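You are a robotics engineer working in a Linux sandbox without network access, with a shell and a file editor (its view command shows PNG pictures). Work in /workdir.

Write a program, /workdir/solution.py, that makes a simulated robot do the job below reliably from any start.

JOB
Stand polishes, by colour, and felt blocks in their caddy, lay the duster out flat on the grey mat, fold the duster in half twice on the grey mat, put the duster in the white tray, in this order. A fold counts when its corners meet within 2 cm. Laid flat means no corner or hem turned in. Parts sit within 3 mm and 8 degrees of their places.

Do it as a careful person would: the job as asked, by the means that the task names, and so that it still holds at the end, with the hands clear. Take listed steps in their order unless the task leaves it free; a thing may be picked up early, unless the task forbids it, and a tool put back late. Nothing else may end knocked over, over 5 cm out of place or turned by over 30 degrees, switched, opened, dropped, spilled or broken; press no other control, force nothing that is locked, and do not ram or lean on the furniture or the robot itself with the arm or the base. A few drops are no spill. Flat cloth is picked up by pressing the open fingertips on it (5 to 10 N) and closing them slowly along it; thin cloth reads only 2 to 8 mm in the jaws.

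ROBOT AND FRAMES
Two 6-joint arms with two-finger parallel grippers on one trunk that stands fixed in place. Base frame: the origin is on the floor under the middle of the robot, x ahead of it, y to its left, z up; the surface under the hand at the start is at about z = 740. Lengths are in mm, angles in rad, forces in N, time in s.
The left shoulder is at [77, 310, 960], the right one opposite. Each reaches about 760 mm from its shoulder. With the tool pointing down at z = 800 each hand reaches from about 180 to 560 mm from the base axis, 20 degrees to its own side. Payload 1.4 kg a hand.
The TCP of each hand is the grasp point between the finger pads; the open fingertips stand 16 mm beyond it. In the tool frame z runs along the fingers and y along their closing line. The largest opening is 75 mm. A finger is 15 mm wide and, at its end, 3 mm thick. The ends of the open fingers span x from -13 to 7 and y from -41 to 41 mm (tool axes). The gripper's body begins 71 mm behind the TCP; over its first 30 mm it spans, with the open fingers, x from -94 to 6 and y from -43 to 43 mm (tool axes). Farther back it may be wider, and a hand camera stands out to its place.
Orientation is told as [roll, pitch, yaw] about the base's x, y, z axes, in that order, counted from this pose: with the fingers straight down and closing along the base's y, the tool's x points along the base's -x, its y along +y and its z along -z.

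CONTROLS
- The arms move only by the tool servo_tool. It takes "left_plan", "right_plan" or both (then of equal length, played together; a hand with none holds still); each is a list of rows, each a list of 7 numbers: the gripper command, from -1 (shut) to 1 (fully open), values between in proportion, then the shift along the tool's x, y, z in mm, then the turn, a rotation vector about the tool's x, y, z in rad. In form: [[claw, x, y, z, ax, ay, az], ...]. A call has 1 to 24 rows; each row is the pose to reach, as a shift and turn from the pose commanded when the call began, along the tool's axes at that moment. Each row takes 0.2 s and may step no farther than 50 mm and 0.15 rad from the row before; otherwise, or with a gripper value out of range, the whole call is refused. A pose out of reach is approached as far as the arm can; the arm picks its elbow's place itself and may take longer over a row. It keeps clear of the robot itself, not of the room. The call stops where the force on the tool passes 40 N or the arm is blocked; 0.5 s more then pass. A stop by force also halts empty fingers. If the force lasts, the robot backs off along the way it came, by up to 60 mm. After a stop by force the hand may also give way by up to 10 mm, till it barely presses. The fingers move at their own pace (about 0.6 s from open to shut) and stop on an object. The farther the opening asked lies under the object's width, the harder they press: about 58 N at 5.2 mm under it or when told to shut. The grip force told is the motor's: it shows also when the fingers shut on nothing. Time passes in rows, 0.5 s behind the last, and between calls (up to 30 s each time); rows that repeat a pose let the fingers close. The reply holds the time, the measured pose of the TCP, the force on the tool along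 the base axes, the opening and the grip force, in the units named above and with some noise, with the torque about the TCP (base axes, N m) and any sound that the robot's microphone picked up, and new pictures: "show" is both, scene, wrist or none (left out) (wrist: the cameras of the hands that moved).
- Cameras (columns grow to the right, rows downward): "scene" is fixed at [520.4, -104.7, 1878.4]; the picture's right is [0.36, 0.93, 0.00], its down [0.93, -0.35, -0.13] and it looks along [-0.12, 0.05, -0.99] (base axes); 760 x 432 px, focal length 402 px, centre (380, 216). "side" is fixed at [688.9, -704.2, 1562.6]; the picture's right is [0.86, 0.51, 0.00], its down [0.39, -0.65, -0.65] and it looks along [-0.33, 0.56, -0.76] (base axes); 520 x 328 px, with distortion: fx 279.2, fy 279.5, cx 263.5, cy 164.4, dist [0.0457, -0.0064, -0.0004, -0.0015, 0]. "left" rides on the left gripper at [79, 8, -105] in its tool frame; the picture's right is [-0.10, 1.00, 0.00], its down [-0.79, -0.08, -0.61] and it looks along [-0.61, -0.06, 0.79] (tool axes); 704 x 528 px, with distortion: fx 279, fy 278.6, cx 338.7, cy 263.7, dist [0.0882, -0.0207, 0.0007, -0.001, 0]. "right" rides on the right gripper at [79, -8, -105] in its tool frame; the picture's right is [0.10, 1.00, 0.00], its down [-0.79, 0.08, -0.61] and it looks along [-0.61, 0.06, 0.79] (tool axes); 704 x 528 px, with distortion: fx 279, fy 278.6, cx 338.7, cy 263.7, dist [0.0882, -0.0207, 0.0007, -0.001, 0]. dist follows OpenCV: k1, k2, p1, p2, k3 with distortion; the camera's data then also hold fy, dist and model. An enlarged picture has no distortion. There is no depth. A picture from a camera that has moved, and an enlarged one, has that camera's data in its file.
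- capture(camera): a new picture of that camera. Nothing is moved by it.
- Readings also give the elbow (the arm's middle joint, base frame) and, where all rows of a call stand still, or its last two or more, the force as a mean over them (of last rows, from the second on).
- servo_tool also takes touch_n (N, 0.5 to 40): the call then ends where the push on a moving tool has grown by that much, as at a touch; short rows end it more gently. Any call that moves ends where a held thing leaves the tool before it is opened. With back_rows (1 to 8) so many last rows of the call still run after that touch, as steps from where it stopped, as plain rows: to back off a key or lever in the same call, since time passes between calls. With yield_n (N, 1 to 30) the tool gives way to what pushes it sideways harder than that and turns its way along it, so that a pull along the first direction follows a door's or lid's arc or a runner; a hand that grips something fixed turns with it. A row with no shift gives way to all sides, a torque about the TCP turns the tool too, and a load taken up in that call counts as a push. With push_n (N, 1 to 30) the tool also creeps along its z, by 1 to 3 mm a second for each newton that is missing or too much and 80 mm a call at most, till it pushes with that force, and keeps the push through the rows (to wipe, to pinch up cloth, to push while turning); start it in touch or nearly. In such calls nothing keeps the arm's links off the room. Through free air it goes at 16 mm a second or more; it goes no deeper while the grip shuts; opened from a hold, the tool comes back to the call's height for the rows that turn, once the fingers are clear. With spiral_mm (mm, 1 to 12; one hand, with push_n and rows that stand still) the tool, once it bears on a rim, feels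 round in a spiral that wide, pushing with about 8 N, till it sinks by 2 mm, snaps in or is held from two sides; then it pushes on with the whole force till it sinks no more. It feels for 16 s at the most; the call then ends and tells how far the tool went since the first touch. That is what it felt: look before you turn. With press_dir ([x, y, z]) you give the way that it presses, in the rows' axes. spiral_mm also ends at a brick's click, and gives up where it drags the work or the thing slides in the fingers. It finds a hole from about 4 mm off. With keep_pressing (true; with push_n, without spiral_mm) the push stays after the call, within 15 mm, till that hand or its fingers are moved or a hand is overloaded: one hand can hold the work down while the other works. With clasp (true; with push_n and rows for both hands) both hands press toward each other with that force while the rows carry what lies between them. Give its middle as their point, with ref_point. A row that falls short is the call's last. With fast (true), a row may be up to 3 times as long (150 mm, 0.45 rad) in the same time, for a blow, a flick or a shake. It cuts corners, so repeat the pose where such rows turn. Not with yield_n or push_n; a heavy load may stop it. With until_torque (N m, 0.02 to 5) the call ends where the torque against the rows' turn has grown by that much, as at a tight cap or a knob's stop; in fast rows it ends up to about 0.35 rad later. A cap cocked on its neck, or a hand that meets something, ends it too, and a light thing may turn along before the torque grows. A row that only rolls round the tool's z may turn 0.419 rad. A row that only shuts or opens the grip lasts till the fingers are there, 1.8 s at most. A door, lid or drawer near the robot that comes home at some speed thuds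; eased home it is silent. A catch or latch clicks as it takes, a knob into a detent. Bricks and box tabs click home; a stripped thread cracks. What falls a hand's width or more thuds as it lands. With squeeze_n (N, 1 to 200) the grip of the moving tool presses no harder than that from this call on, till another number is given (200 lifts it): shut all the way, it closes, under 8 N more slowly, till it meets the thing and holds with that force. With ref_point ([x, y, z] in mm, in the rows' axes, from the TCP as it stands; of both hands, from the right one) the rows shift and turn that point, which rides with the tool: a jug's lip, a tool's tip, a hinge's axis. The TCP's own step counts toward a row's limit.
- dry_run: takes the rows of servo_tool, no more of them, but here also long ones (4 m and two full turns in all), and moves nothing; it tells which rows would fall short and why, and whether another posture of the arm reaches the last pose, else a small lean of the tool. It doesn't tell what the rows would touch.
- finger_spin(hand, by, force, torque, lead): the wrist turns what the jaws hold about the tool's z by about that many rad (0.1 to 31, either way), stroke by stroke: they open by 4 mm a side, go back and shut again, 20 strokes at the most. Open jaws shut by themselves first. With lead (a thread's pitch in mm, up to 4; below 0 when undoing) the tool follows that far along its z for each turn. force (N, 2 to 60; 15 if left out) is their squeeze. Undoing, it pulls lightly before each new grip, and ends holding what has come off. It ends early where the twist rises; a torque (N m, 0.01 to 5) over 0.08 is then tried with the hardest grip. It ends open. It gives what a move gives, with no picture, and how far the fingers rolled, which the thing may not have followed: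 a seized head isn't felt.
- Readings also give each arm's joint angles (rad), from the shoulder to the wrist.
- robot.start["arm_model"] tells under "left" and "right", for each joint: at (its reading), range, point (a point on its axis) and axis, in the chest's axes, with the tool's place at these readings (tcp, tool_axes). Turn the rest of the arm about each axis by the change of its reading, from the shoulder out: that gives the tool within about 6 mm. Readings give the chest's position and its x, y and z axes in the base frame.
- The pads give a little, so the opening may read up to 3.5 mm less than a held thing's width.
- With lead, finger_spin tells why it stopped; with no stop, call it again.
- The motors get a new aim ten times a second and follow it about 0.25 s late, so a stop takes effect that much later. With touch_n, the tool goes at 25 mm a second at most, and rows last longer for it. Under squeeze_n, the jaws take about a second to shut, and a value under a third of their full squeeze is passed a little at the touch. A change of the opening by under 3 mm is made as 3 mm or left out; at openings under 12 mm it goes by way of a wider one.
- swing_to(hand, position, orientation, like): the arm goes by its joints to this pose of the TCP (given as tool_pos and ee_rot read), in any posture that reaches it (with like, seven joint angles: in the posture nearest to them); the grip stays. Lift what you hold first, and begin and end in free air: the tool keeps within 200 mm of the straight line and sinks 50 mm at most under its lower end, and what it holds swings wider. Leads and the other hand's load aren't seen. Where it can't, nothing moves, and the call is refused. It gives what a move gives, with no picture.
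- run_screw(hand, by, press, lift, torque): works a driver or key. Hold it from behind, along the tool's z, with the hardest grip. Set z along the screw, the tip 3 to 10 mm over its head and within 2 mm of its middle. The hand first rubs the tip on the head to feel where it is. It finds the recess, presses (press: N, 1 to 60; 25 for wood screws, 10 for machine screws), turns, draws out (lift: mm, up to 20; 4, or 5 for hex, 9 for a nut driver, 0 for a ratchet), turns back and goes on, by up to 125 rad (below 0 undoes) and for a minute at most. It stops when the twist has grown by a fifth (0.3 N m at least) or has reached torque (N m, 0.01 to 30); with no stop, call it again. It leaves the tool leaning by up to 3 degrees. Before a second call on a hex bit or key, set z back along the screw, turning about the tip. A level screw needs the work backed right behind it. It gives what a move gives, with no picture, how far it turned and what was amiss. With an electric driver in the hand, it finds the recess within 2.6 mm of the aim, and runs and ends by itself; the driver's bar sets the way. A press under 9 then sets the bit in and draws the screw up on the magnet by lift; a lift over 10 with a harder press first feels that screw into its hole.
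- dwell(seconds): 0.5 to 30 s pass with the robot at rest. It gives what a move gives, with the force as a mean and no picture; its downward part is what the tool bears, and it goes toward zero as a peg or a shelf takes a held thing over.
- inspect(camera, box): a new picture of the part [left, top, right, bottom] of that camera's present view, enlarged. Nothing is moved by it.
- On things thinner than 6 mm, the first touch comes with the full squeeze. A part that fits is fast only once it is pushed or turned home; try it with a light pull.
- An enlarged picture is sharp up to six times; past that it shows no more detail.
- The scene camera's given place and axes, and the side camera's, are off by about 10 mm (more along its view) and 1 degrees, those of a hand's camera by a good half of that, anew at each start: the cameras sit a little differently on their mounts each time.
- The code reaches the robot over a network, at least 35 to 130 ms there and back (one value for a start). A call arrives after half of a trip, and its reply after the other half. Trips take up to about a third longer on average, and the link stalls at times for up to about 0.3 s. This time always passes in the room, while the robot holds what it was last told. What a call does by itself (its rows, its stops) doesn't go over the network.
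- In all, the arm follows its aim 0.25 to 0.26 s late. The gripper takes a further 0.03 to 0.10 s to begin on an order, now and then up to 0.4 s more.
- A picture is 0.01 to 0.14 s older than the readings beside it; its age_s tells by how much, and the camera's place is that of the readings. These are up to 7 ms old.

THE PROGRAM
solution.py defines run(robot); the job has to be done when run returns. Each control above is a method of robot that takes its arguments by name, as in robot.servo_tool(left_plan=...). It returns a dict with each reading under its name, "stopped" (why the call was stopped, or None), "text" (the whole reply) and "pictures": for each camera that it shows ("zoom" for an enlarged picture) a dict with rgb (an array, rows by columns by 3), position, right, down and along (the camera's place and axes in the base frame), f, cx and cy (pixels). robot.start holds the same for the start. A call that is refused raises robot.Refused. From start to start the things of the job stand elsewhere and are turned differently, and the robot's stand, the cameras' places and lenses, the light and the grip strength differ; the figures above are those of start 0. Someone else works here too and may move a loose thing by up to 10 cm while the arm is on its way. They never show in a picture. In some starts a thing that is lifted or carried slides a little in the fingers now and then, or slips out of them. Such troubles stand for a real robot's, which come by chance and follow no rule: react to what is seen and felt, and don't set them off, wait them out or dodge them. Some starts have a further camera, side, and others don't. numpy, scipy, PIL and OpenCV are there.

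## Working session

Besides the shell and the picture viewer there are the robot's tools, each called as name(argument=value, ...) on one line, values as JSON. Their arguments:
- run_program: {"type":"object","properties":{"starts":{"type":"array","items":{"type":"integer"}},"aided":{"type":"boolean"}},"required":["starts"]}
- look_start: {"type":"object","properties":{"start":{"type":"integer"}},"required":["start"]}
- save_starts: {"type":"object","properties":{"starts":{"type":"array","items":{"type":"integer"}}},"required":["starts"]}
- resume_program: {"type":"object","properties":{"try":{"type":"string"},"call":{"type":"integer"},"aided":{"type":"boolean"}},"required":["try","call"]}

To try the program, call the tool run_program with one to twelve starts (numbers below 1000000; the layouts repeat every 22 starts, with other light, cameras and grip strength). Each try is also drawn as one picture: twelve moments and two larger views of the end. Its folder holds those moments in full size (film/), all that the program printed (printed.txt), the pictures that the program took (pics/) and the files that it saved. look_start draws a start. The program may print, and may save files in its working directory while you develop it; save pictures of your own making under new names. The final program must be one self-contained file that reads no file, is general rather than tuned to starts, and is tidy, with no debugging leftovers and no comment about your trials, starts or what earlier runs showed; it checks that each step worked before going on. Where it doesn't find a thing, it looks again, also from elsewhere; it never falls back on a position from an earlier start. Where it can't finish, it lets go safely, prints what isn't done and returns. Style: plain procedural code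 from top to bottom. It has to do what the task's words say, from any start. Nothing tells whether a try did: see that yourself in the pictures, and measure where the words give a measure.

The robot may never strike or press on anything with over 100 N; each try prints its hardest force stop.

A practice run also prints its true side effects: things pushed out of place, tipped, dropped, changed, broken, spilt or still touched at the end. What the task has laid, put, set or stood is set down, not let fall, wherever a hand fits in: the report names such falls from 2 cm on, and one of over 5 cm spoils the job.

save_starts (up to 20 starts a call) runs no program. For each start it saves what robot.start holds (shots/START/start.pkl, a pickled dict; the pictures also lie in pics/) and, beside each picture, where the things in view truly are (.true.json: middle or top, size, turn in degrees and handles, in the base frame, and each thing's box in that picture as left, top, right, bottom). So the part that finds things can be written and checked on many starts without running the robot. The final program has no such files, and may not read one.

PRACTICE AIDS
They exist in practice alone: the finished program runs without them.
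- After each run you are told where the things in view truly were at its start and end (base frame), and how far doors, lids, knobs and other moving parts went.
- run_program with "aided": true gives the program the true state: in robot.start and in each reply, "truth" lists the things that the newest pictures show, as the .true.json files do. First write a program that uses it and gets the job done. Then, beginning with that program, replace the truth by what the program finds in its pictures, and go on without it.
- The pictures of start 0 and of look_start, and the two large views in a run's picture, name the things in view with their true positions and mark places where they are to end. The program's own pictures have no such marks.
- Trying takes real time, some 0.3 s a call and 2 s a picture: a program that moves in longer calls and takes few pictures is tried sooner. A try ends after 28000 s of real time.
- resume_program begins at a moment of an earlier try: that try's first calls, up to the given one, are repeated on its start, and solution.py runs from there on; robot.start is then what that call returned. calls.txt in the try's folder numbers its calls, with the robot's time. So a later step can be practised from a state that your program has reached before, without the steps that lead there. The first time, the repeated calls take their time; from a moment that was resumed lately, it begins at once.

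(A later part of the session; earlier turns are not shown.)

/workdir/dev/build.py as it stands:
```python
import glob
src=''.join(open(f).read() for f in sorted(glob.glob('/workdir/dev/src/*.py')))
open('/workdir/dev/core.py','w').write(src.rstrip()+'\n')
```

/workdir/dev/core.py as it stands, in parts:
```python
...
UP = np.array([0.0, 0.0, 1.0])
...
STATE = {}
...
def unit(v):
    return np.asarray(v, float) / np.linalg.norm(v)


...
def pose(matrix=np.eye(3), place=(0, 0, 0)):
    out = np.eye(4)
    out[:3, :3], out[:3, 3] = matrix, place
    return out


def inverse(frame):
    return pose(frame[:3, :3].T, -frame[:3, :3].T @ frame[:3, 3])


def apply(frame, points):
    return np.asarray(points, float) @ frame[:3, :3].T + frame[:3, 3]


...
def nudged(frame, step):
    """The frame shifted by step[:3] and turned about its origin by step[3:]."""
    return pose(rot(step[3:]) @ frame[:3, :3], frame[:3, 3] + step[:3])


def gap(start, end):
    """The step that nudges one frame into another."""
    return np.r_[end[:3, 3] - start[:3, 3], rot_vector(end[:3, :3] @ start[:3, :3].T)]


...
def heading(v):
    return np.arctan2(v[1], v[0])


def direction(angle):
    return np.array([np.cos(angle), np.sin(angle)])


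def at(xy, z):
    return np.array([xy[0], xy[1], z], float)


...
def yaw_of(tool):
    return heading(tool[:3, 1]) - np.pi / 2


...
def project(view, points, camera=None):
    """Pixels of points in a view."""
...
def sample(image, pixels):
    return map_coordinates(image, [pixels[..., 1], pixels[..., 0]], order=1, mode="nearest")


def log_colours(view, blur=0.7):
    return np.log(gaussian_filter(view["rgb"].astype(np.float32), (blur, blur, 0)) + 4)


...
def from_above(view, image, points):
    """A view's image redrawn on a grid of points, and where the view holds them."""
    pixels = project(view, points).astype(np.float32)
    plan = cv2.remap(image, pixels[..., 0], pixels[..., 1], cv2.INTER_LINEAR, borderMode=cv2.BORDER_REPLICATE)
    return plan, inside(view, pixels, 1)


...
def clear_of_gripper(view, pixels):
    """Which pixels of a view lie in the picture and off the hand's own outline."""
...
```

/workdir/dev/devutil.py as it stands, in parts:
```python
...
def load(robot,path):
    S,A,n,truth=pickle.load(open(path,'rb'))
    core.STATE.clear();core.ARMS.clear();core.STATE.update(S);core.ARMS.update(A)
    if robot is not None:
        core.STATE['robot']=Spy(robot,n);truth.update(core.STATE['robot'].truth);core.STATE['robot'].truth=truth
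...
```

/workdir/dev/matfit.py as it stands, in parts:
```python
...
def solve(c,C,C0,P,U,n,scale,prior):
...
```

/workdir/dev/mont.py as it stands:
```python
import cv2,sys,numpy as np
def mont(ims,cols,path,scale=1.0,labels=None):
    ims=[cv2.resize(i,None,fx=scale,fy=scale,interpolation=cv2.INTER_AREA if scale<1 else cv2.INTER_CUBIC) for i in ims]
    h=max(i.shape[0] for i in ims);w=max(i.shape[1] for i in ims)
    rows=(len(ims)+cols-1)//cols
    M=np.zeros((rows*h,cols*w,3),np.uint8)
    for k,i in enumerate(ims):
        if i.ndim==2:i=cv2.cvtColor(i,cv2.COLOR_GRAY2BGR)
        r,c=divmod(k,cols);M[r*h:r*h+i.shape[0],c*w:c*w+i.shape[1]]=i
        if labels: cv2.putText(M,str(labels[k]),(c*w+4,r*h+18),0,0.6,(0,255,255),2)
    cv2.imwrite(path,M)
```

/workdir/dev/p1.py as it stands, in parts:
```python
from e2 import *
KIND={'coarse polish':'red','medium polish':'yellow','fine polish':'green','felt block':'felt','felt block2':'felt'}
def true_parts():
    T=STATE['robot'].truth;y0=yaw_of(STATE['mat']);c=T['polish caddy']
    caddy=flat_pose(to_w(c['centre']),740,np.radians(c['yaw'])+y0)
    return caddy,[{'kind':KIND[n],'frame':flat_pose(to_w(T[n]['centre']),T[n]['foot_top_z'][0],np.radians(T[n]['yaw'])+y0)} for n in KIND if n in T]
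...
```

```bash
cd /workdir; for d in runs/051_*; do echo == $d; grep -E 'PUT|spiral|stopped' $d/dev.txt | cut -c1-175; done
```

```text
== runs/051_start0
[55 90] PUT felt outer slot tilt 0.4 w 41.2 41.5 err [-0.9  1.7 42. ] model-true [ 1.2 -0.8  3.6] z 6.1 [0.4, -0.1, 3.5] None
[79 128] PUT felt inner slot tilt 0.4 w 41.5 41.5 err [-1.1 -0.6 38. ] model-true [0.8 2.1 2.2] z 3.1 [2.5, 0.6, 3.5] None
[103 161] call 103 servo_tool stopped: stopped in row 7 (left hand): the held thing left the tool; the commanded pose is now the measured one []
[104 163] PUT yellow yellow tilt 0.4 w 29.0 22.0 err [ 0.9  0.7 38. ] model-true [ 0.1 -0.   2.3] z 15.6 [0.5, 1.3, 9.2] None
[105 180] spiral time_s: 179.6 | left_tool_pos: [551.6, 313.1, 849.7] | left_ee_rot: [-0.028, -0.522, -0.136] | left_force: [-0.5, -0.9, 8.8] | left_mean force: [-1.54, -0.09,
[121 201] call 121 servo_tool stopped: stopped in row 7 (left hand): the held thing left the tool; the commanded pose is now the measured one []
[131 211] PUT red red tilt 0.4 w 28.8 0.0 err [-61.4   7.3  -4. ] model-true [62.3 -6.8 44.4] z 0.7 [-3.5, -0.5, 0.1] None
[153 240] PUT green green tilt 0.4 w 21.5 21.5 err [ 0.7  0.2 36. ] model-true [-1.9  0.   1. ] z 6.2 [1.9, 0.3, 5.2] None
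== runs/051_start11
[50 79] PUT felt outer slot tilt 0.5 w 41.2 41.2 err [-2.1 -1.5 42. ] model-true [ 1.6  1.9 -1.1] z 1.7 [1.6, 0.9, 2.8] None
[74 113] PUT felt inner slot tilt 0.3 w 41.4 41.4 err [-3.8 -2.1 40. ] model-true [4.3 3.1 0.1] z 25.7 [-8.8, -3.3, 7.6] None
[75 130] spiral time_s: 129.7 | left_tool_pos: [570.5, 466.9, 837.0] | left_ee_rot: [-0.089, -0.39, 1.216] | left_force: [-2.1, -2.6, 8.1] | left_mean force: [-0.98, -1.06, 8.
[102 163] PUT yellow yellow tilt 0.4 w 21.7 21.7 err [-0.7 -1.7 39. ] model-true [-1.2  1.5  0.1] z 7.2 [1.9, -0.2, 0.6] None
[127 192] PUT red red tilt 0.4 w 22.0 22.0 err [-1.1 -1.3 38. ] model-true [-0.4  1.1  0.4] z 4.5 [2.7, 0.0, 4.6] None
[152 223] PUT green green tilt 0.4 w 22.0 22.0 err [-0.7 -0.  37. ] model-true [-1.8  0.   0.2] z 4.4 [-2.4, 0.0, 1.3] None
== runs/051_start13
[55 85] PUT felt outer slot tilt 0.8 w 41.3 41.3 err [ 0.1 -0.3 30. ] model-true [-1.3 -1.6  7.6] z 32.8 [-4.9, -0.4, 7.4] None
[56 88] call 56 servo_tool stopped: stopped in row 3 (left hand): it sank and bears again, or is held from two sides; the commanded pose is now the measured one []
[56 88] spiral time_s: 88.4 | left_tool_pos: [677.7, 436.5, 837.2] | left_ee_rot: [0.005, -0.864, -0.356] | left_force: [4.5, 2.0, 0.4] | left_mean force: [-10.3, -2.33, 7.0] 
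[77 121] PUT felt inner slot tilt 0.7 w 41.3 41.3 err [-0.2  0.9 37. ] model-true [ 1.  -0.8  4.7] z 5.8 [-1.4, -1.0, 3.6] None
[101 154] PUT yellow yellow tilt 0.4 w 21.6 21.6 err [ 0.  -0.4 37. ] model-true [-1.4 -1.1  2.2] z 5.3 [-3.2, -1.6, 2.8] None
[122 180] PUT red red tilt 0.4 w 21.6 21.3 err [-1.5  0.6 32. ] model-true [-1.5 -1.8  6.1] z 10.3 [1.1, 0.6, 6.9] None
[123 196] spiral time_s: 196.3 | left_tool_pos: [494.0, 495.1, 844.3] | left_ee_rot: [0.023, -0.49, 0.513] | left_force: [4.0, 1.7, 10.0] | left_mean force: [-1.55, -0.96, 7.9
== runs/051_start16
[52 83] PUT felt outer slot tilt 0.4 w 21.8 21.4 err [ 3.9 -1.1 33. ] model-true [-3.1 -1.5  8.9] z 10.6 [-2.6, -0.4, 5.6] None
[53 100] spiral time_s: 100.0 | left_tool_pos: [535.2, 280.0, 809.4] | left_ee_rot: [0.019, -0.45, 0.117] | left_force: [1.2, 2.5, 11.2] | left_mean force: [-2.3, -0.12, 8.59]
[79 135] PUT felt inner slot tilt -0.15 w 41.1 41.1 err [-1. -2. 39.] model-true [1.  1.1 0.1] z 3.6 [2.8, 3.3, 8.8] None
[106 170] call 106 servo_tool stopped: None ["left hand out of reach, approached as far as the arm can: row 8 (row 8: the arm can't take that pose from this posture; short by 
[106 170] PUT yellow yellow tilt 0.4 w 0.0 0.0 err [-152.  -98.  -11.] model-true [154.5  98.   50.3] z 20.4 [-4.6, -0.9, 0.9] None
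[107 182] call 107 servo_tool stopped: None ["left hand out of reach, approached as far as the arm can: row 3 (row 3: the arm can't take that pose from this posture; short by 
[107 182] spiral time_s: 182.3 | left_tool_pos: [602.6, 479.9, 839.4] | left_ee_rot: [0.012, -0.384, 0.321] | left_force: [0.0, 0.5, -0.7] | left_mean force: [0.04, -0.17, 0.2
[109 185] call 109 servo_tool stopped: None ["left hand out of reach, approached as far as the arm can: row 2 (row 2: the arm can't take that pose from this posture; short by 
[121 199] call 121 servo_tool stopped: stopped in row 4 (left hand): the held thing left the tool; the commanded pose is now the measured one []
[135 216] PUT red red tilt 0.4 w 21.8 21.8 err [-7.6 -2.  33. ] model-true [ 14.3   0.4 -22.8] z 9.2 [-1.8, -0.8, 5.5] None
[160 246] PUT green green tilt 0.4 w 30.3 30.3 err [ 0.2  1.  42. ] model-true [-0.4 -0.5 -1.3] z 0.9 [-2.4, -0.2, 0.9] None
== runs/051_start19
[52 79] PUT felt inner slot tilt 0.4 w 21.3 21.3 err [-1.9  0.1 40. ] model-true [1.6 0.3 0.7] z 25.3 [-2.6, -0.2, 12.4] None
[53 91] call 53 servo_tool stopped: stopped in row 3 (left hand): it sank and bears again, or is held from two sides; the commanded pose is now the measured one []
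[53 91] spiral time_s: 90.8 | left_tool_pos: [528.4, 380.6, 806.7] | left_ee_rot: [0.046, -0.387, -0.183] | left_force: [2.5, 0.5, 1.1] | left_mean force: [-3.74, -0.49, 7.93]
[79 127] PUT felt outer slot tilt 0.1 w 41.8 41.8 err [-0.7 -0.2 40. ] model-true [-0.1 -0.3 -0.2] z 3.0 [1.7, 0.1, 2.3] None
[105 161] PUT yellow yellow tilt 0.4 w 21.8 21.8 err [-1.3  0.5 36. ] model-true [ 0.7 -0.2  0.3] z 4.7 [-1.0, -0.7, 3.3] None
[128 190] PUT red red tilt 0.4 w 22.1 22.1 err [-1.4 -1.9 37. ] model-true [-0.5  1.1  1.2] z 5.0 [4.8, 1.7, 4.8] None
[153 220] PUT green green tilt 0.4 w 21.6 21.6 err [-4.1 -1.1 36. ] model-true [-0.9 -0.5  1.1] z 6.0 [0.8, -0.1, 4.8] None
== runs/051_start3
[51 81] PUT felt inner slot tilt 0.4 w 21.5 21.5 err [-0.3  0.2 39. ] model-true [1.5 0.7 2.5] z 25.0 [-0.6, 0.6, 10.5] None
[52 86] call 52 servo_tool stopped: stopped in row 3 (left hand): it sank and bears again, or is held from two sides; the commanded pose is now the measured one []
[52 86] spiral time_s: 86.0 | left_tool_pos: [568.7, 479.6, 811.0] | left_ee_rot: [0.056, -0.422, 0.3] | left_force: [2.4, 1.8, -0.2] | left_mean force: [-5.88, -1.9, 6.73] | 
[79 125] PUT felt None tilt 0.4 w 41.2 41.2 err [-1.  0. 39.] model-true [-0.1 -0.4  0.6] z -0.6 [0.7, 0.2, 4.0] None
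[103 160] PUT felt outer slot tilt 0.3 w 21.8 21.5 err [-2.3  0.1 34. ] model-true [-0.2 -1.2  2.1] z 2.7 [-5.9, -2.2, 3.3] None
[129 191] PUT yellow yellow tilt 0.4 w 29.2 29.0 err [-1.3 -0.7 39. ] model-true [2.6 2.4 0.3] z 2.8 [4.5, 0.8, 3.1] None
[154 220] PUT red red tilt 0.4 w 21.8 21.8 err [-3.   1.9 37. ] model-true [ 1.8 -2.   2.1] z 6.1 [4.0, 0.0, 5.1] None
[176 250] PUT green green tilt 0.4 w 21.5 21.5 err [-3.7  1.8 37. ] model-true [ 0.8 -0.9  2.1] z 5.5 [-7.9, -2.1, 3.0] None
== runs/051_start5
[49 74] PUT felt inner slot tilt 0.4 w 21.2 21.2 err [ 1.1  1.6 40. ] model-true [ 0.2 -0.5  1.6] z 3.7 [-0.5, -0.8, 3.2] None
[71 105] PUT felt outer slot tilt 0.4 w 41.2 41.2 err [-1.1  0.3 39. ] model-true [ 2.1 -1.7  1.5] z 3.8 [0.4, 0.2, 2.8] None
[92 132] PUT yellow yellow tilt 0.4 w 21.8 21.8 err [ 1.1  0.3 38. ] model-true [-2.2 -0.1  1.1] z 5.0 [0.9, 1.2, 3.3] None
[119 161] PUT red red tilt 0.4 w 22.1 22.1 err [-0.2  1.7 39. ] model-true [-1.8 -3.   0.9] z 4.5 [-4.5, -2.2, 2.5] None
[140 187] PUT green green tilt 0.4 w 22.1 22.1 err [ 0.5 -0.1 38. ] model-true [-2.3 -0.3  2.2] z 4.7 [-0.4, -1.0, 4.0] None
== runs/051_start7
[56 82] PUT felt inner slot tilt 0.4 w 21.8 21.6 err [-1.1  0.8 42. ] model-true [ 1.6 -0.9  1.1] z 2.5 [-10.0, -2.1, 0.6] None
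[77 108] PUT felt outer slot tilt 0.4 w 41.2 41.2 err [-0.1  2.7 39. ] model-true [-0.8 -1.7  1.4] z 4.7 [-0.3, 0.2, 2.7] None
[100 138] PUT yellow yellow tilt 0.5 w 29.1 29.1 err [ 1.   0.2 46. ] model-true [ 1.9 -0.2  2.1] z 2.2 [-10.8, -4.3, -0.2] None
[123 167] PUT red red tilt 0.7 w 22.1 22.1 err [-1.  1. 36.] model-true [ 0.2 -1.7  2.7] z 5.2 [-4.8, -1.6, 3.8] None
[150 197] PUT green green tilt 0.4 w 21.6 21.6 err [-2.1  1.3 37. ] model-true [ 0.3 -2.7  0.7] z 6.6 [3.5, 1.4, 4.9] None
```

```bash
cd /workdir/dev; cat > pv.py <<'P'
import sys; sys.path.insert(0,'/workdir/dev')
from p1 import *
from mont import mont
def data(run):
    load(None,'/workdir/runs/%s/cal.pkl'%run);return pickle.load(open('/workdir/runs/%s/data.pkl'%run,'rb'))
if __name__=='__main__':
    ims=[];L=[]
    for a in sys.argv[3:]:
        run,idx=a.split(':');D=data(run)
        for i in idx.split(','):
            d=D[int(i)];im=d['view']['rgb'][...,::-1]
            ims.append(np.ascontiguousarray(im[:400,90:590] if 'hand' in d['view'] else cv2.resize(im,None,fx=.66,fy=.66,interpolation=cv2.INTER_AREA)));L.append('%s %s %s'%(run[9:],i,d['tag']))
    mont(ims,int(sys.argv[1]),'/workdir/out/a.png',float(sys.argv[2]),L)
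P
python3 pv.py 4 .7 051_start7:13,14,15,16 051_start16:7,8,10,11 051_start13:1,2,3,4; grep -n "" ../runs/051_start7/calls.txt | sed -n 149,158p | cut -c1-200
```

```text
149:149 194.2 s servo_tool
150:150 197.0 s servo_tool
151:151 198.3 s servo_tool
152:152 200.2 s servo_tool
153:153 200.3 s capture
154:154 201.9 s servo_tool
155:155 205.3 s servo_tool
156:156 205.4 s inspect
```

View /workdir/out/a.png

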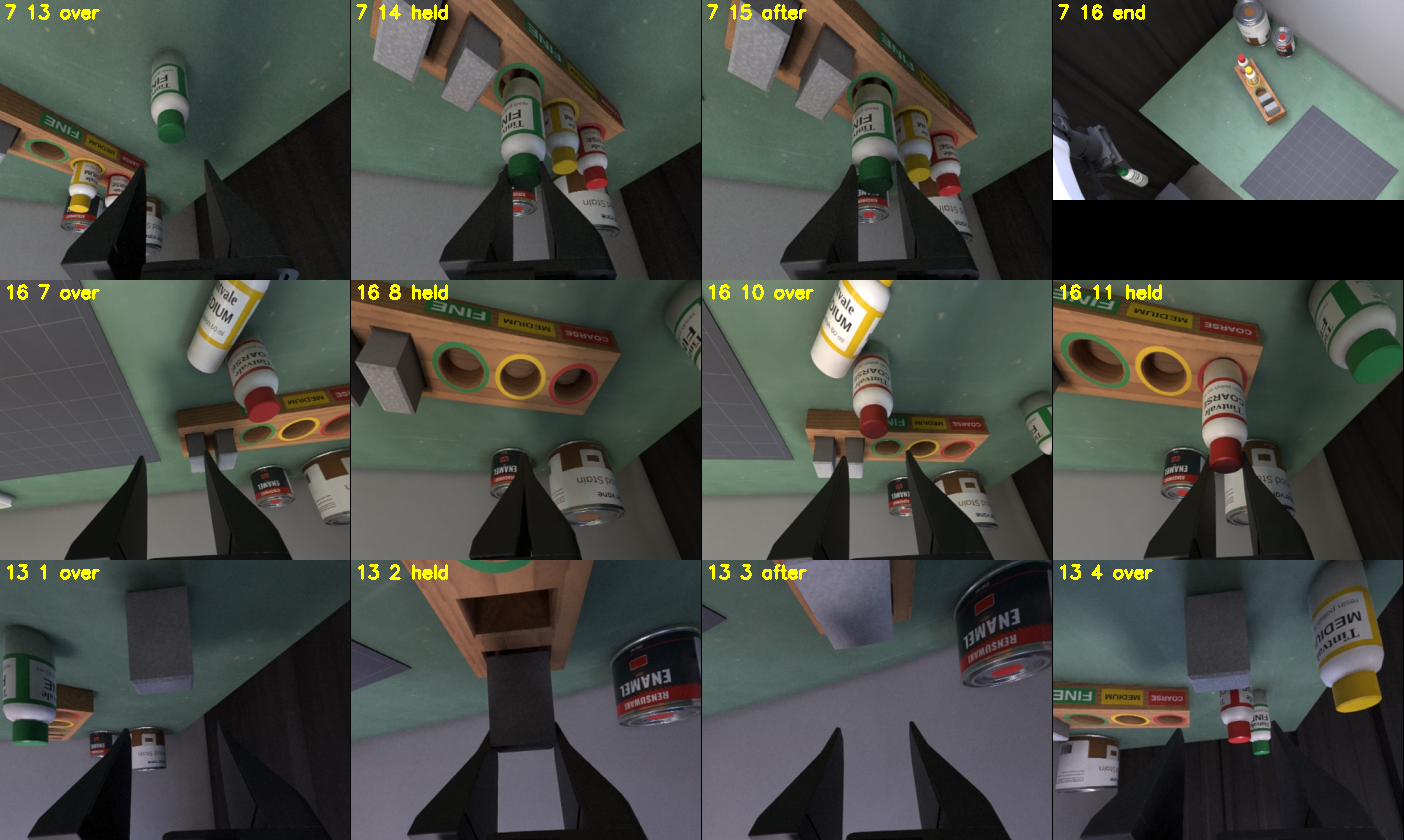

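```bash
cd /workdir/dev; cat > /tmp/t.py <<'P'
from pv import *
D=data('051_start16')
for i,d in enumerate(D[:8]): t=d['truth']['medium polish'];print(i,d['tag'],t['centre'],t['tilt'],d['tool'][:3,3],round(np.degrees(yaw_of(d['tool']))))
D=data('051_start5');ims=[]
class R: pass
for i in (7,10,13):
    d=D[i];v=d['view'];f=d['part']['frame'];STATE['reply']={'left_gripper_width':d['w']}
    fw=unit(f[:2,3]-v['pose'][:2,3]);lat=at([-fw[1],fw[0]],0)
    a,z=np.meshgrid(np.arange(-30,30,.2),np.arange(110,-15,-.2))
    P=f[:3,3]+a[...,None]*lat+z[...,None]*UP
    im=from_above(v,v['rgb'],P)[0][...,::-1].copy()
    for zz in range(0,101,10): cv2.putText(im,'-%d'%zz,(0,int((110-zz)*5)+4),0,.4,(0,255,255),1)
    ims.append(im);print('elev',np.degrees(np.arctan2(v['pose'][2,3]-810,np.linalg.norm(f[:2,3]-v['pose'][:2,3]))))
D=data('051_start13');d=D[4];v=d['view'];STATE['robot']=R();STATE['robot'].truth=d['truth']
for p in true_parts()[1][1:3]:
    f=p['frame'];fw=unit(f[:2,3]-v['pose'][:2,3]);lat=at([-fw[1],fw[0]],0)
    P=f[:3,3]+a[...,None]*lat+z[...,None]*UP
    im=from_above(v,v['rgb'],P)[0][...,::-1].copy()
    for zz in range(0,101,10): cv2.putText(im,'-%d'%zz,(0,int((110-zz)*5)+4),0,.4,(0,255,255),1)
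    ims.append(im);print('elev',np.degrees(np.arctan2(v['pose'][2,3]-810,np.linalg.norm(f[:2,3]-v['pose'][:2,3]))))
mont(ims,5,'/workdir/out/a.png',.8)
P
cp /tmp/t.py t_.py; python3 t_.py
```

```text
0 scene [412.0, 267.0, 786.0] 0 [129.1 460.1 999.2] 65
1 over [412.0, 267.0, 786.0] 0 [346.  385.5 849.1] 85
2 held [412.0, 267.0, 786.0] 0 [541.  271.4 844.4] 3
3 after [412.0, 267.0, 786.0] 0 [514.2 260.7 814.7] 4
4 over [375.0, 322.0, 756.0] 91 [250.5 337.5 848.1] 44
5 held [375.0, 322.0, 756.0] 91 [535.2 309.2 842.9] -268
6 after [375.0, 322.0, 756.0] 91 [521.4 293.1 824.1] -267
7 over [375.0, 322.0, 756.0] 91 [413.7 252.4 881. ] -4
elev 50.45277037852049
elev 50.591909402889094
elev 50.73190623725825
elev 25.202976407209114
elev 13.629656993141234
```

View /workdir/out/a.png

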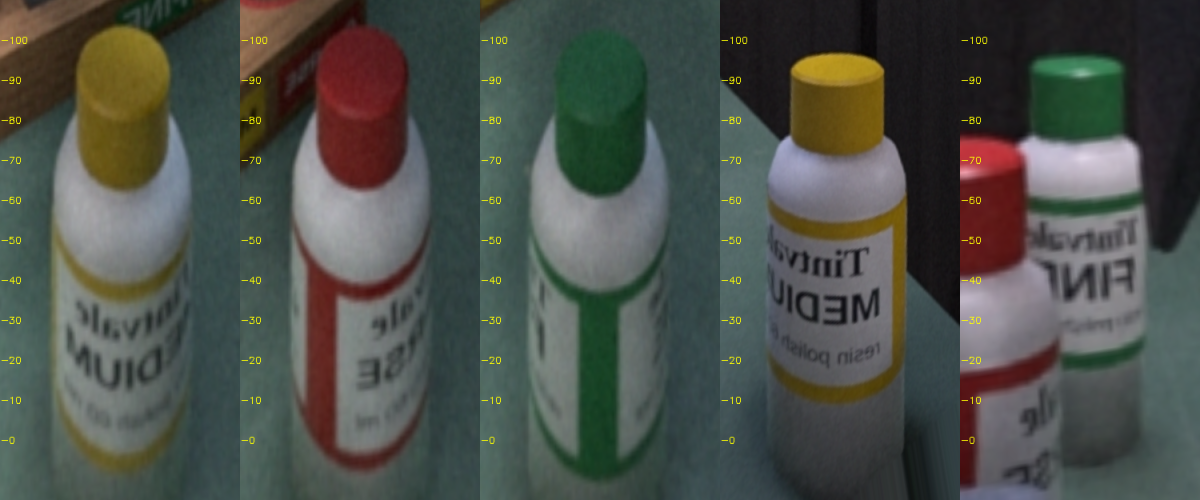

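```bash
cd /workdir/dev; cat > src/58_parts_models.py <<'P'
# ---------------------------------------------------------------- the parts and their caddy

COLOURS = ("red", "yellow", "green")
BOTTLE_RADIUS = 17.0
BOTTLE_HEIGHT = 93.0
SHOULDER_Z = 66.0
CAP_RADIUS = 11.5
CAP_Z = 75.5
LABEL_Z = (22.5, 62.5)
FELT_SIZE = np.array([22.0, 42.0, 65.0])
CADDY_SIZE = np.array([238.0, 72.0, 34.0])
RING_RADII = (19.0, 24.0)
SLOT_SIZE = np.array([26.0, 46.0])
SEAT_Z = 8.0
# Where the holes and slots lie along the caddy.
SEATS = {"red": -92.0, "yellow": -40.0, "green": 12.0, "inner slot": 58.0, "outer slot": 98.0}


def part_height(part):
    return FELT_SIZE[2] if part["kind"] == "felt" else BOTTLE_HEIGHT


def seat_frame(caddy, seat):
    return caddy @ pose(place=[SEATS[seat], 0, SEAT_Z])


def seated_parts(caddy, seats):
    return [{"kind": seat if seat in COLOURS else "felt", "frame": seat_frame(caddy, seat)} for seat in seats]


def line_marks(start, end, count):
    """Points along a straight edge, each followed by the edge's direction."""
    return [[*point, *unit(np.subtract(end, start))] for point in np.linspace(start, end, count + 2)[1:-1]]


def arc_marks(x, z, radius, angles):
    return [[x + radius * np.cos(a), radius * np.sin(a), z, -np.sin(a), np.cos(a), 0] for a in angles]


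def rim_marks(x, z, size, pitch):
    corners = [at(size / 2 * sign + [x, 0], z) for sign in ((-1, -1), (1, -1), (1, 1), (-1, 1))]
    return [mark for a, b in zip(corners, corners[1:] + corners[:1])
            for mark in line_marks(a, b, int(np.linalg.norm(b - a) / pitch))]


def visible_edges(kind, eye):
    """Marks along the edges that a thing shows to an eye, all in the thing's own frame."""
    circle = np.arange(24) * np.pi / 12
    if kind == "caddy":
        top = CADDY_SIZE[2]
        marks = rim_marks(0, top, CADDY_SIZE[:2], 5)
        for seat, x in SEATS.items():
            marks += (arc_marks(x, top, RING_RADII[0], circle) + arc_marks(x, top, RING_RADII[1], circle)
                      if seat in COLOURS else rim_marks(x, top, SLOT_SIZE, 4))
    elif kind == "felt":
        marks, eye = [], eye - UP * FELT_SIZE[2] / 2
        for i, j, a, b in [(i, j, a, b) for i, j in ((0, 1), (0, 2), (1, 2)) for a in (-1, 1) for b in (-1, 1)]:
            if a * eye[i] > FELT_SIZE[i] / 2 or b * eye[j] > FELT_SIZE[j] / 2:
                ends = np.array([-FELT_SIZE, FELT_SIZE]) / 2
                ends[:, i], ends[:, j] = a * FELT_SIZE[i] / 2, b * FELT_SIZE[j] / 2
                marks += line_marks(*(ends + UP * FELT_SIZE[2] / 2), 10)
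    else:
        facing, away = heading(eye), np.linalg.norm(eye[:2])
        marks = arc_marks(0, BOTTLE_HEIGHT, CAP_RADIUS, circle)
        for radius, low, high, count, rings in ((BOTTLE_RADIUS, 0, SHOULDER_Z, 14, (0, *LABEL_Z)),
                                                (CAP_RADIUS, CAP_Z, BOTTLE_HEIGHT, 4, (CAP_Z,))):
            if away > 0.08 * np.linalg.norm(eye) + radius:
                half = np.arccos(radius / away)
                for side in (direction(facing + half), direction(facing - half)):
                    marks += line_marks(at(radius * side, low), at(radius * side, high), count)
                marks += [mark for z in rings for mark in arc_marks(0, z, radius, facing + half * np.linspace(-0.8, 0.8, 11))]
    return np.array(marks, float)


def hull_points(thing):
    """Points whose convex hull is the thing."""
    if thing["kind"] in COLOURS:
        rings = ((BOTTLE_RADIUS, 0), (BOTTLE_RADIUS, SHOULDER_Z + 3), (CAP_RADIUS, BOTTLE_HEIGHT))
        points = [at(radius * direction(k * np.pi / 8), z) for radius, z in rings for k in range(16)]
    else:
        size = FELT_SIZE if thing["kind"] == "felt" else CADDY_SIZE
        points = np.array(list(itertools.product((-0.5, 0.5), (-0.5, 0.5), (0, 1)))) * size
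    return apply(thing["frame"], points)


def silhouette(view, things, grow=0):
    """The pixels of a view that some things cover."""
    mask = np.zeros(view["rgb"].shape[:2], np.uint8)
    for thing in things:
        points = hull_points(thing)
        if (apply(inverse(view["pose"]), points)[:, 2] > 15).all():
            cv2.fillConvexPoly(mask, cv2.convexHull(np.round(project(view, points)).astype(np.int32)), 1)
    return cv2.dilate(mask, np.ones((2 * grow + 1, 2 * grow + 1), np.uint8)) > 0


def fit_thing(view, thing, spread, hidden_by=()):
    """Refit a thing's frame to the edges in a view; spread says how far off it may be.

    Gives the frame and the share of its edges that are then met.
    """
    logs = log_colours(view)
    logs = 2.0 * logs - 1.4 * logs.mean(-1, keepdims=True)
    covered = silhouette(view, hidden_by, 3)
    pivot = pose(place=[0, 0, 34.0 if thing["kind"] == "caddy" else part_height(thing) - 22])
    spread, step, draws = np.array(spread, float), np.zeros(6), np.random.default_rng(0)
    scatter = np.diag(spread ** 2)

    def frame_at(step):
        return nudged(thing["frame"] @ pivot, step) @ inverse(pivot)

    for blur in (5.0, 3.0, 1.8, 1.0, 0.6):
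        frame = frame_at(step)
        marks = visible_edges(thing["kind"], apply(inverse(frame), view["pose"][:3, 3]))
        pixels = project(view, apply(frame, marks[:, :3]))
        keep = clear_of_gripper(view, pixels)
        keep[keep] = ~covered[pixels[keep, 1].astype(int), pixels[keep, 0].astype(int)]
        if keep.sum() < 25:
            return frame, 0.0
        marks, pixels = marks[keep], pixels[keep]
        tangents = project(view, apply(frame, marks[:, :3] + marks[:, 3:])) - pixels
        tangents /= np.linalg.norm(tangents, axis=1, keepdims=True) + 1e-9
        normals = tangents[:, ::-1] * [1, -1]
        slopes = np.stack([((project(view, apply(frame_at(step + nudge), marks[:, :3])) - pixels) * normals).sum(1)
                           for nudge in np.diag(spread) * 0.01]) / (0.01 * spread[:, None])
        offsets = np.arange(-40, 40.1, 0.5)
        line = pixels[:, None] + offsets[None, :, None] * normals[:, None]
        profile = np.stack([np.mean([sample(logs[..., c], line + k * tangents[:, None]) for k in (-2, 0, 2)], axis=0)
                            for c in range(3)], -1)
        change = np.linalg.norm(np.roll(profile, 2, 1) - np.roll(profile, -2, 1), axis=-1)
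        peaks = (change > np.roll(change, 1, 1)) & (change >= np.roll(change, -1, 1)) & (np.abs(offsets) < 38)
        evidence = gaussian_filter(peaks * change ** 2 / (change ** 2 + 0.12 ** 2), (0, 2 * blur)) * blur * 5
        evidence = np.minimum(evidence, 1) if blur < 2 else np.tanh(evidence)
        for _ in range(4):
            tries = draws.multivariate_normal(step, scatter, 1500)
            shifts = (tries - step) @ slopes if _ == 0 else (tries - base) @ slopes
            base = step if _ == 0 else base
            scores = map_coordinates(evidence, [np.broadcast_to(np.arange(len(marks)), shifts.shape), 2 * shifts + 80],
                                     order=1).sum(1) - 0.6 * ((tries / spread) ** 2).sum(1)
            best = tries[np.argsort(-scores)[:60]]
            step, scatter = best.mean(0), 2.0 * np.cov(best.T) + np.diag((0.004 * blur * spread) ** 2)
    met = map_coordinates(evidence, [np.arange(len(marks)), 2 * (step - base) @ slopes + 80], order=1)
    return frame_at(step), met.mean()
P
python3 build.py; cat > t_.py <<'P'
from pv import *
import time
class R: pass
def setup(d): STATE['reply']={'left_gripper_width':d['w']};STATE['robot']=R();STATE['robot'].truth=d['truth']
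def draw(v,things,crop=None):
    im=cv2.resize(np.clip((v['rgb'][...,::-1]/255.)**.7*255,0,255).astype('uint8'),None,fx=2,fy=2,interpolation=cv2.INTER_CUBIC)
    for t in things:
        m=visible_edges(t['kind'],apply(inverse(t['frame']),v['pose'][:3,3]))
        for u in project(v,apply(t['frame'],m[:,:3])): cv2.circle(im,(int(round(u[0]*2+.5)),int(round(u[1]*2+.5))),1,(255,255,0) if t['kind']=='caddy' else (255,0,255),-1)
    return im
if __name__=='__main__':
  ims=[]
  for run,idx in (('051_start5',(2,8)),('051_start19',(2,14)),('051_start13',(2,)),('051_start11',(5,))):
    D=data(run)
    for i in idx:
        d=D[i];v=d['view'];setup(d);caddy,parts=true_parts();t0=time.time()
        held={'kind':d['part']['kind'],'frame':d['tool']@d['hold']};tp=min((p for p in parts if p['kind']==held['kind']),key=lambda p:np.linalg.norm(p['frame'][:3,3]-held['frame'][:3,3]))
        f,s=fit_thing(v,held,[2,2,4,.03,.03,.02]);held['frame']=f
        c,sc=fit_thing(v,{'kind':'caddy','frame':nudged(caddy,np.array([4,-3,0,0,0,.02]))},[6,6,2,.012,.012,.03],[held]+seated_parts(caddy,d['taken']))
        print(run,i,held['kind'],'%.2f %.2f'%(s,sc),'caddy',gap(caddy,c)*[1,1,1,57,57,57],'part',apply(inverse(c)@f,[0,0,32])-apply(inverse(caddy)@tp['frame'],[0,0,32]),'%.1fs'%(time.time()-t0))
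        ims.append(draw(v,[held,{'kind':'caddy','frame':c}])[:640,330:1030])
  mont(ims,3,'/workdir/out/a.png',.72)
P
python3 t_.py
```

```text
051_start5 2 felt 0.63 0.57 caddy [ 0.9 -1.9  0.5  0.  -0.2 -0.2] part [-0.8  0.1  1.3] 1.6s
051_start5 8 yellow 0.57 0.53 caddy [ 0.  -0.3  1.1  0.1 -0.4  0.1] part [-0.  -1.   3.6] 0.9s
051_start19 2 felt 0.55 0.56 caddy [-1.1  0.2  0.8  0.  -0.4  0.4] part [-0.5  3.5 -1.3] 1.0s
051_start19 14 green 0.49 0.66 caddy [-0.4 -1.3  0.7 -0.1 -0.2 -0.4] part [-0.4 -0.1  1.4] 0.5s
051_start13 2 felt 0.63 0.65 caddy [ 3.  -2.9  2.7 -0.3  0.1 -0.9] part [-2.9  0.9  0.5] 0.4s
051_start11 5 felt 0.56 0.56 caddy [ 4.7  4.4  1.2 -0.2 -0.1  0.4] part [-2.1 -0.3  1.2] 0.4s
```

View /workdir/out/a.png

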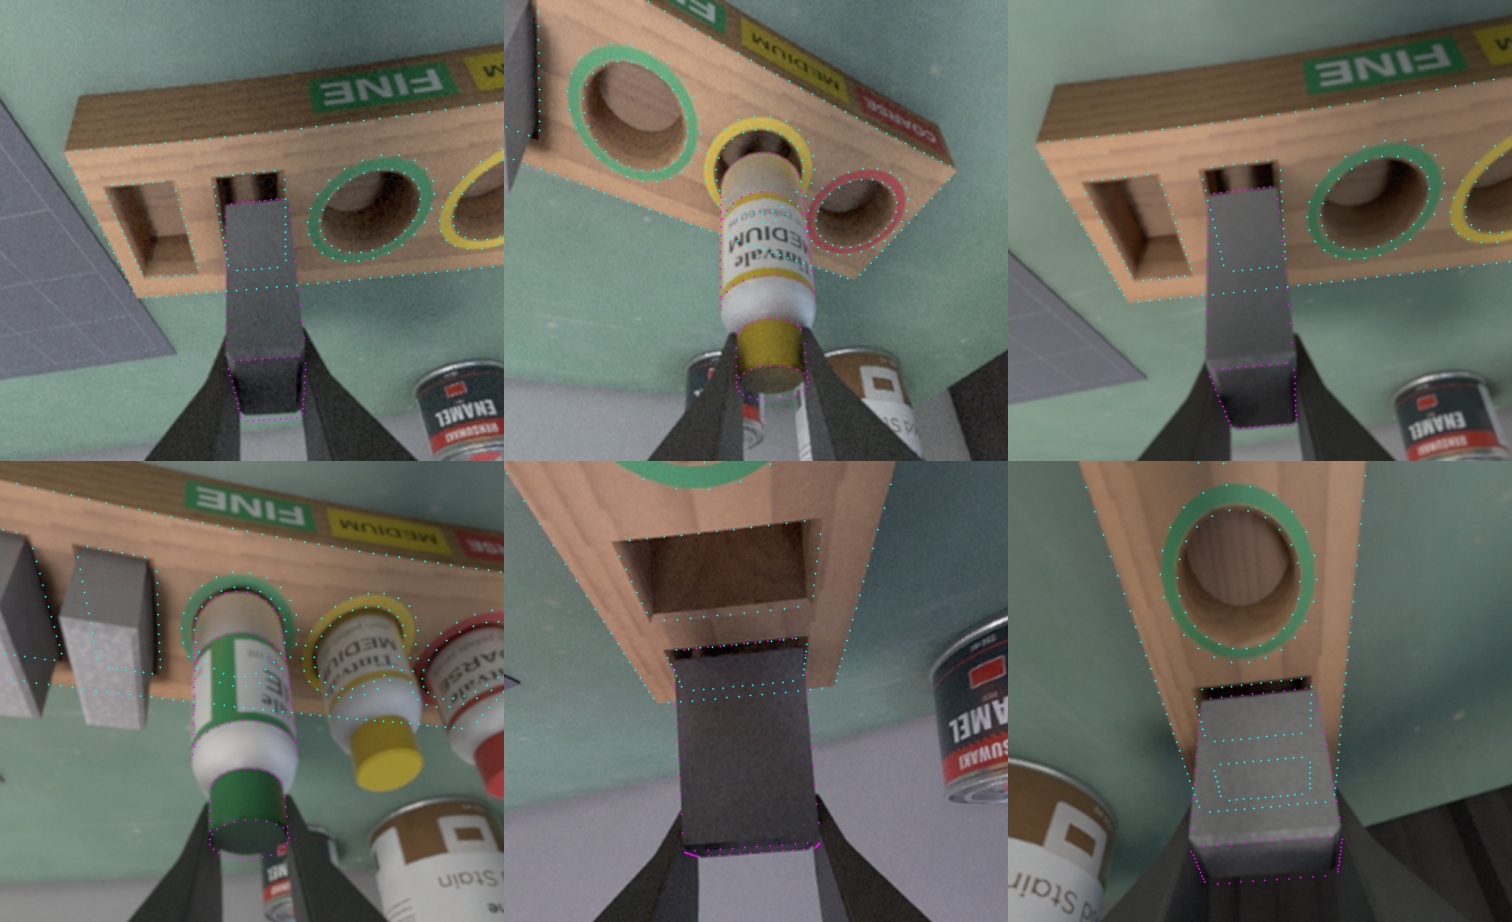

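```bash
cd /workdir/dev; python3 - <<'P'
f='src/58_parts_models.py';s=open(f).read()
a=s.index('def fit_thing(')
s=s[:a]+'''EDGE_OFFSETS = np.arange(-40, 40.1, 0.5)


def edge_peaks(image, pixels, normals):
    """Along each normal, the strength (0 to 1) of every colour edge and its exact offset."""
    line = pixels[:, None] + EDGE_OFFSETS[None, :, None] * normals[:, None]
    beside = normals[:, None, ::-1] * [2, -2]
    profile = np.stack([np.mean([sample(image[..., c], line + k * beside) for k in (-1, 0, 1)], axis=0)
                        for c in range(3)], -1)
    change = np.linalg.norm(np.roll(profile, 2, 1) - np.roll(profile, -2, 1), axis=-1)
    before, after = np.roll(change, 1, 1), np.roll(change, -1, 1)
    peaks = (change > before) & (change >= after) & (np.abs(EDGE_OFFSETS) < 38)
    exact = EDGE_OFFSETS + 0.25 * np.clip((before - after) / np.minimum(before - 2 * change + after, -1e-9), -1, 1)
    return peaks * change ** 2 / (change ** 2 + 0.1 ** 2), exact


def likeliest_step(strength, slopes, step, scatter, spread, blur):
    """Search by random draws for the step that brings most marks near an edge."""
    evidence = np.tanh(gaussian_filter(strength ** 2, (0, 2 * blur)) * blur * 5)
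    draws, base = np.random.default_rng(0), step
    for _ in range(4):
        tries = draws.multivariate_normal(step, scatter, 1500)
        columns = 2 * ((tries - base) @ slopes - EDGE_OFFSETS[0])
        met = map_coordinates(evidence, [np.broadcast_to(np.arange(len(evidence)), columns.shape), columns], order=1)
        best = tries[np.argsort(0.5 * ((tries / spread) ** 2).sum(1) - met.sum(1))[:50]]
        step, scatter = best.mean(0), 2.5 * np.cov(best.T) + np.diag((0.02 * blur * spread) ** 2)
    return step, scatter


def fit_thing(view, thing, spread, hidden_by=()):
    """Refit a thing's frame to the edges in a view; spread says how far off it may be.

    Gives the frame and the share of its edges that are then met.
    """
    logs = log_colours(view)
    logs = 2.0 * logs - 1.3 * logs.mean(-1, keepdims=True)
    covered = silhouette(view, hidden_by, 3)
    pivot = pose(place=[0, 0, CADDY_SIZE[2] if thing["kind"] == "caddy" else part_height(thing) - 22])
    spread, step = np.array(spread, float), np.zeros(6)
    scatter = np.diag(spread ** 2)

    def frame_at(step):
        return nudged(thing["frame"] @ pivot, step) @ inverse(pivot)

    for blur in (4.0, 2.5, 1.5, 2.0, 1.4, 1.0, 0.8):
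        marks = visible_edges(thing["kind"], apply(inverse(frame_at(step)), view["pose"][:3, 3]))
        pixels = project(view, apply(frame_at(step), marks[:, :3]))
        keep = clear_of_gripper(view, pixels)
        keep[keep] = ~covered[pixels[keep, 1].astype(int), pixels[keep, 0].astype(int)]
        if keep.sum() < 25:
            return thing["frame"], 0.0
        marks, pixels = marks[keep], pixels[keep]
        normals = (project(view, apply(frame_at(step), marks[:, :3] + marks[:, 3:])) - pixels)[:, ::-1] * [1, -1]
        normals /= np.linalg.norm(normals, axis=1, keepdims=True) + 1e-9
        slopes = np.stack([((project(view, apply(frame_at(step + nudge), marks[:, :3])) - pixels) * normals).sum(1)
                           for nudge in np.diag(spread) * 0.01]) / (0.01 * spread[:, None])
        strength, offsets = edge_peaks(logs, pixels, normals)
        if scatter is not None:
            step, scatter = likeliest_step(strength, slopes, step, scatter, spread, blur)
            scatter = scatter if blur > 2 else None
            continue
        base = step
        for _ in range(3):
            misses = offsets - ((step - base) @ slopes)[:, None]
            weights = strength ** 2 * np.exp(-0.5 * (misses / blur) ** 2)
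            weights, misses = weights.max(1), misses[np.arange(len(misses)), weights.argmax(1)]
            hessian = (slopes * weights) @ slopes.T + np.diag(spread ** -2.0)
            step = step + np.linalg.solve(hessian, slopes @ (weights * misses) - step / spread ** 2)
    STATE["dbg"] = marks, weights, misses, normals, pixels
    return frame_at(step), np.sqrt(weights).mean()
'''
open(f,'w').write(s)
P
python3 build.py; cat > t2_.py <<'P'
from t_ import *
import collections
G=collections.defaultdict(list)
def groups(v,f,kind):
    m,w,e,n,px=STATE['dbg'];k=w>.25
    out=np.cross(m[:,3:],UP) if kind=='caddy' else None
    for mm,ee,nn,pp in zip(m[k],e[k],n[k],px[k]):
        x,y,z=mm[:3]
        if kind=='caddy':
            o=np.cross(mm[3:],UP);sc=(project(v,apply(f,mm[:3]+o))-pp)@nn
            seat=min(SEATS,key=lambda s:abs(SEATS[s]-x))
            if abs(abs(y)-36)<.01: g='side'
            elif abs(abs(x)-119)<.01: g='end%+d'%np.sign(x)
            elif seat in COLOURS: g=seat[0]+'r%d'%round(np.hypot(x-SEATS[seat],y))+(' x%+d'%np.sign(o[0]) if abs(o[0])>.7 else ' y')
            else: g=seat+(' x%+d'%np.sign(o[0]) if abs(o[0])>.7 else ' y')
        elif kind=='felt': continue
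        else:
            if abs(mm[5])>.9: o=at(unit(mm[:2]),0);g='R%.0f'%np.hypot(x,y)
            elif z>92: o=at(unit(mm[:2]),0);g='captop'
            else: o=UP;g='z%.1f'%z
            sc=(project(v,apply(f,mm[:3]+o))-pp)@nn
        if abs(sc)>.4: G[g].append(ee/sc)
for run in ('051_start5','051_start19','051_start3','051_start11','051_start7','051_start13'):
    D=data(run)
    for i,d in enumerate(D):
        if d['tag']!='held' or not d['seat']: continue
        v=d['view'];setup(d);caddy,parts=true_parts()
        held={'kind':d['part']['kind'],'frame':d['tool']@d['hold']};tp=min((p for p in parts if p['kind']==held['kind']),key=lambda p:np.linalg.norm(p['frame'][:3,3]-held['frame'][:3,3]))
        f,s=fit_thing(v,held,[2,2,4,.03,.03,.02]);held['frame']=f;groups(v,f,held['kind'])
        c,sc=fit_thing(v,{'kind':'caddy','frame':nudged(caddy,np.array([4,-3,0,0,0,.02]))},[6,6,2,.012,.012,.03],[held]+seated_parts(caddy,d['taken']));groups(v,c,'caddy')
        print(run[9:],i,held['kind'][0],'%.2f %.2f'%(s,sc),gap(caddy,c)*[1,1,1,57,57,57],apply(inverse(c)@f,[0,0,part_height(held)/2])-apply(inverse(caddy)@tp['frame'],[0,0,part_height(held)/2]))
print('; '.join('%s %.2f (%d)'%(g,np.median(G[g]),len(G[g])) for g in sorted(G)))
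P
python3 t2_.py
```

```text
5 2 f 0.85 0.76 [ 0.9 -1.9  0.5  0.  -0.3 -0.1] [-0.7  3.  -2. ]
5 5 f 0.76 0.80 [ 1.4 -0.9  1.5  0.1 -0.  -0.3] [0.3 0.5 1.1]
5 8 y 0.78 0.72 [-0.2 -0.4  1.4 -0.2 -0.2 -0.1] [ 0.4 -1.2  3.8]
5 11 r 0.82 0.72 [ 1.2 -2.1  1.   0.4  0.1  0.2] [ 0.4 -1.5  2.3]
5 14 g 0.83 0.76 [-0.2 -0.6  0.7 -0.2 -0.2  0. ] [ 0.4 -1.3  3.6]
19 2 f 0.85 0.74 [-1.   0.2  0.7  0.  -0.5  0.4] [-0.4  3.7 -1.2]
19 5 f 0.86 0.82 [-0.   1.2  1.2 -0.   0.  -0.2] [ 1.1  0.4 -1. ]
19 8 y 0.69 0.69 [-0.1 -0.6  1.   0.1 -0.3 -0.3] [-1.1  2.7 -2.4]
19 11 r 0.81 0.66 [-0.2  0.1  1.6  0.3 -0.1 -0.1] [-0.3 -1.7  2.1]
19 14 g 0.74 0.78 [-0.5 -1.2  0.9 -0.2 -0.3 -0.4] [-0.1 -1.   2.8]
3 2 f 0.78 0.74 [ 0.3 -0.3  1.9 -0.3 -0.7  0.2] [-0.3 -4.4 -1.1]
3 8 f 0.90 0.79 [ 1.1 -0.3  2.5 -0.3 -0.5 -0.4] [-0.6  1.6  0.7]
3 11 y 0.70 0.69 [ 0.2 -0.1  2.4 -0.3 -0.3  0.4] [-1.6 -3.7 -2.5]
3 14 r 0.72 0.65 [ 0.  -1.7  4.3 -0.2  0.3  0.5] [-1.6 -2.  -3.1]
3 17 g 0.77 0.71 [ 0.4 -2.2  2.1 -0.5 -0.7  0.1] [-0.3 -0.5  1.6]
11 2 f 0.75 0.84 [ 2.6  2.6  0.6 -0.6 -0.2  0.4] [ 2.  -1.6 -1.6]
11 5 f 0.77 0.71 [ 4.7  4.4  1.3 -0.2 -0.1  0.4] [-2.8 -0.2  2.1]
11 8 y 0.72 0.69 [-1.7  2.3  1.4 -0.1  0.4  0.4] [ 0.1 -2.1 -2.5]
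11 11 r 0.81 0.77 [-2.2 -0.3  2.4 -0.7  0.4 -0.5] [ 0.2 -0.8 -1.1]
11 14 g 0.82 0.71 [-0.2  1.2  0.1 -0.7 -0.1 -0.6] [-3.3  0.9  3.7]
7 2 f 0.90 0.79 [ 1.  -1.3  2.   0.2 -0.5  0.1] [-0.3  2.9 -1.2]
7 5 f 0.80 0.83 [ 0.7 -1.   2.1  0.1 -0.1 -0.1] [-0.3  0.5  0.4]
7 8 y 0.78 0.75 [ 0.6  0.2  2.6 -0.1 -0.3 -0.1] [-1.9  2.8 -0.4]
7 11 r 0.82 0.74 [ 1.6 -0.8  2.   0.6 -0.   0.4] [-0.7  0.3  1.9]
7 14 g 0.87 0.81 [ 0.7 -1.2  2.5 -0.  -0.  -0.1] [1.3 0.2 2.9]
13 2 f 0.84 0.80 [ 3.  -3.   2.6 -0.4 -0.  -1. ] [-3.   0.6  0.4]
13 5 f 0.74 0.71 [ 3.5 -1.7  2.2 -0.1  0.1 -0.9] [0.3 0.7 0.4]
13 8 y 0.81 0.73 [ 0.6 -1.3  3.1 -0.6  0.1 -0.3] [-1.4 -1.1  2.7]
13 11 r 0.86 0.76 [ 0.4 -1.1  3.3 -0.4 -0.2 -0.4] [-0.8 -1.8  2.9]
R12 0.07 (4); R17 0.16 (414); captop 0.06 (120); end+1 0.01 (118); end-1 0.07 (189); gr19 x+1 0.10 (47); gr19 x-1 -0.02 (92); gr19 y 0.20 (96); gr24 x+1 -0.27 (40); gr24 x-1 -0.62 (25); gr24 y -0.54 (61); inner slot x+1 -0.02 (56); inner slot x-1 -0.00 (59); inner slot y 0.04 (42); outer slot x+1 -0.35 (63); outer slot x-1 -0.45 (45); outer slot y -0.14 (56); rr19 x+1 0.07 (68); rr19 x-1 0.08 (66); rr19 y -0.04 (104); rr24 x+1 -0.43 (86); rr24 x-1 -1.01 (20); rr24 y -0.75 (80); side 0.05 (1391); yr19 x+1 0.03 (71); yr19 x-1 -0.32 (43); yr19 y -0.23 (66); yr24 x+1 -0.29 (91); yr24 x-1 -0.33 (23); yr24 y -0.41 (63); z0.0 -0.14 (158); z22.5 0.37 (164); z62.5 -0.08 (163); z75.5 0.16 (134)
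```

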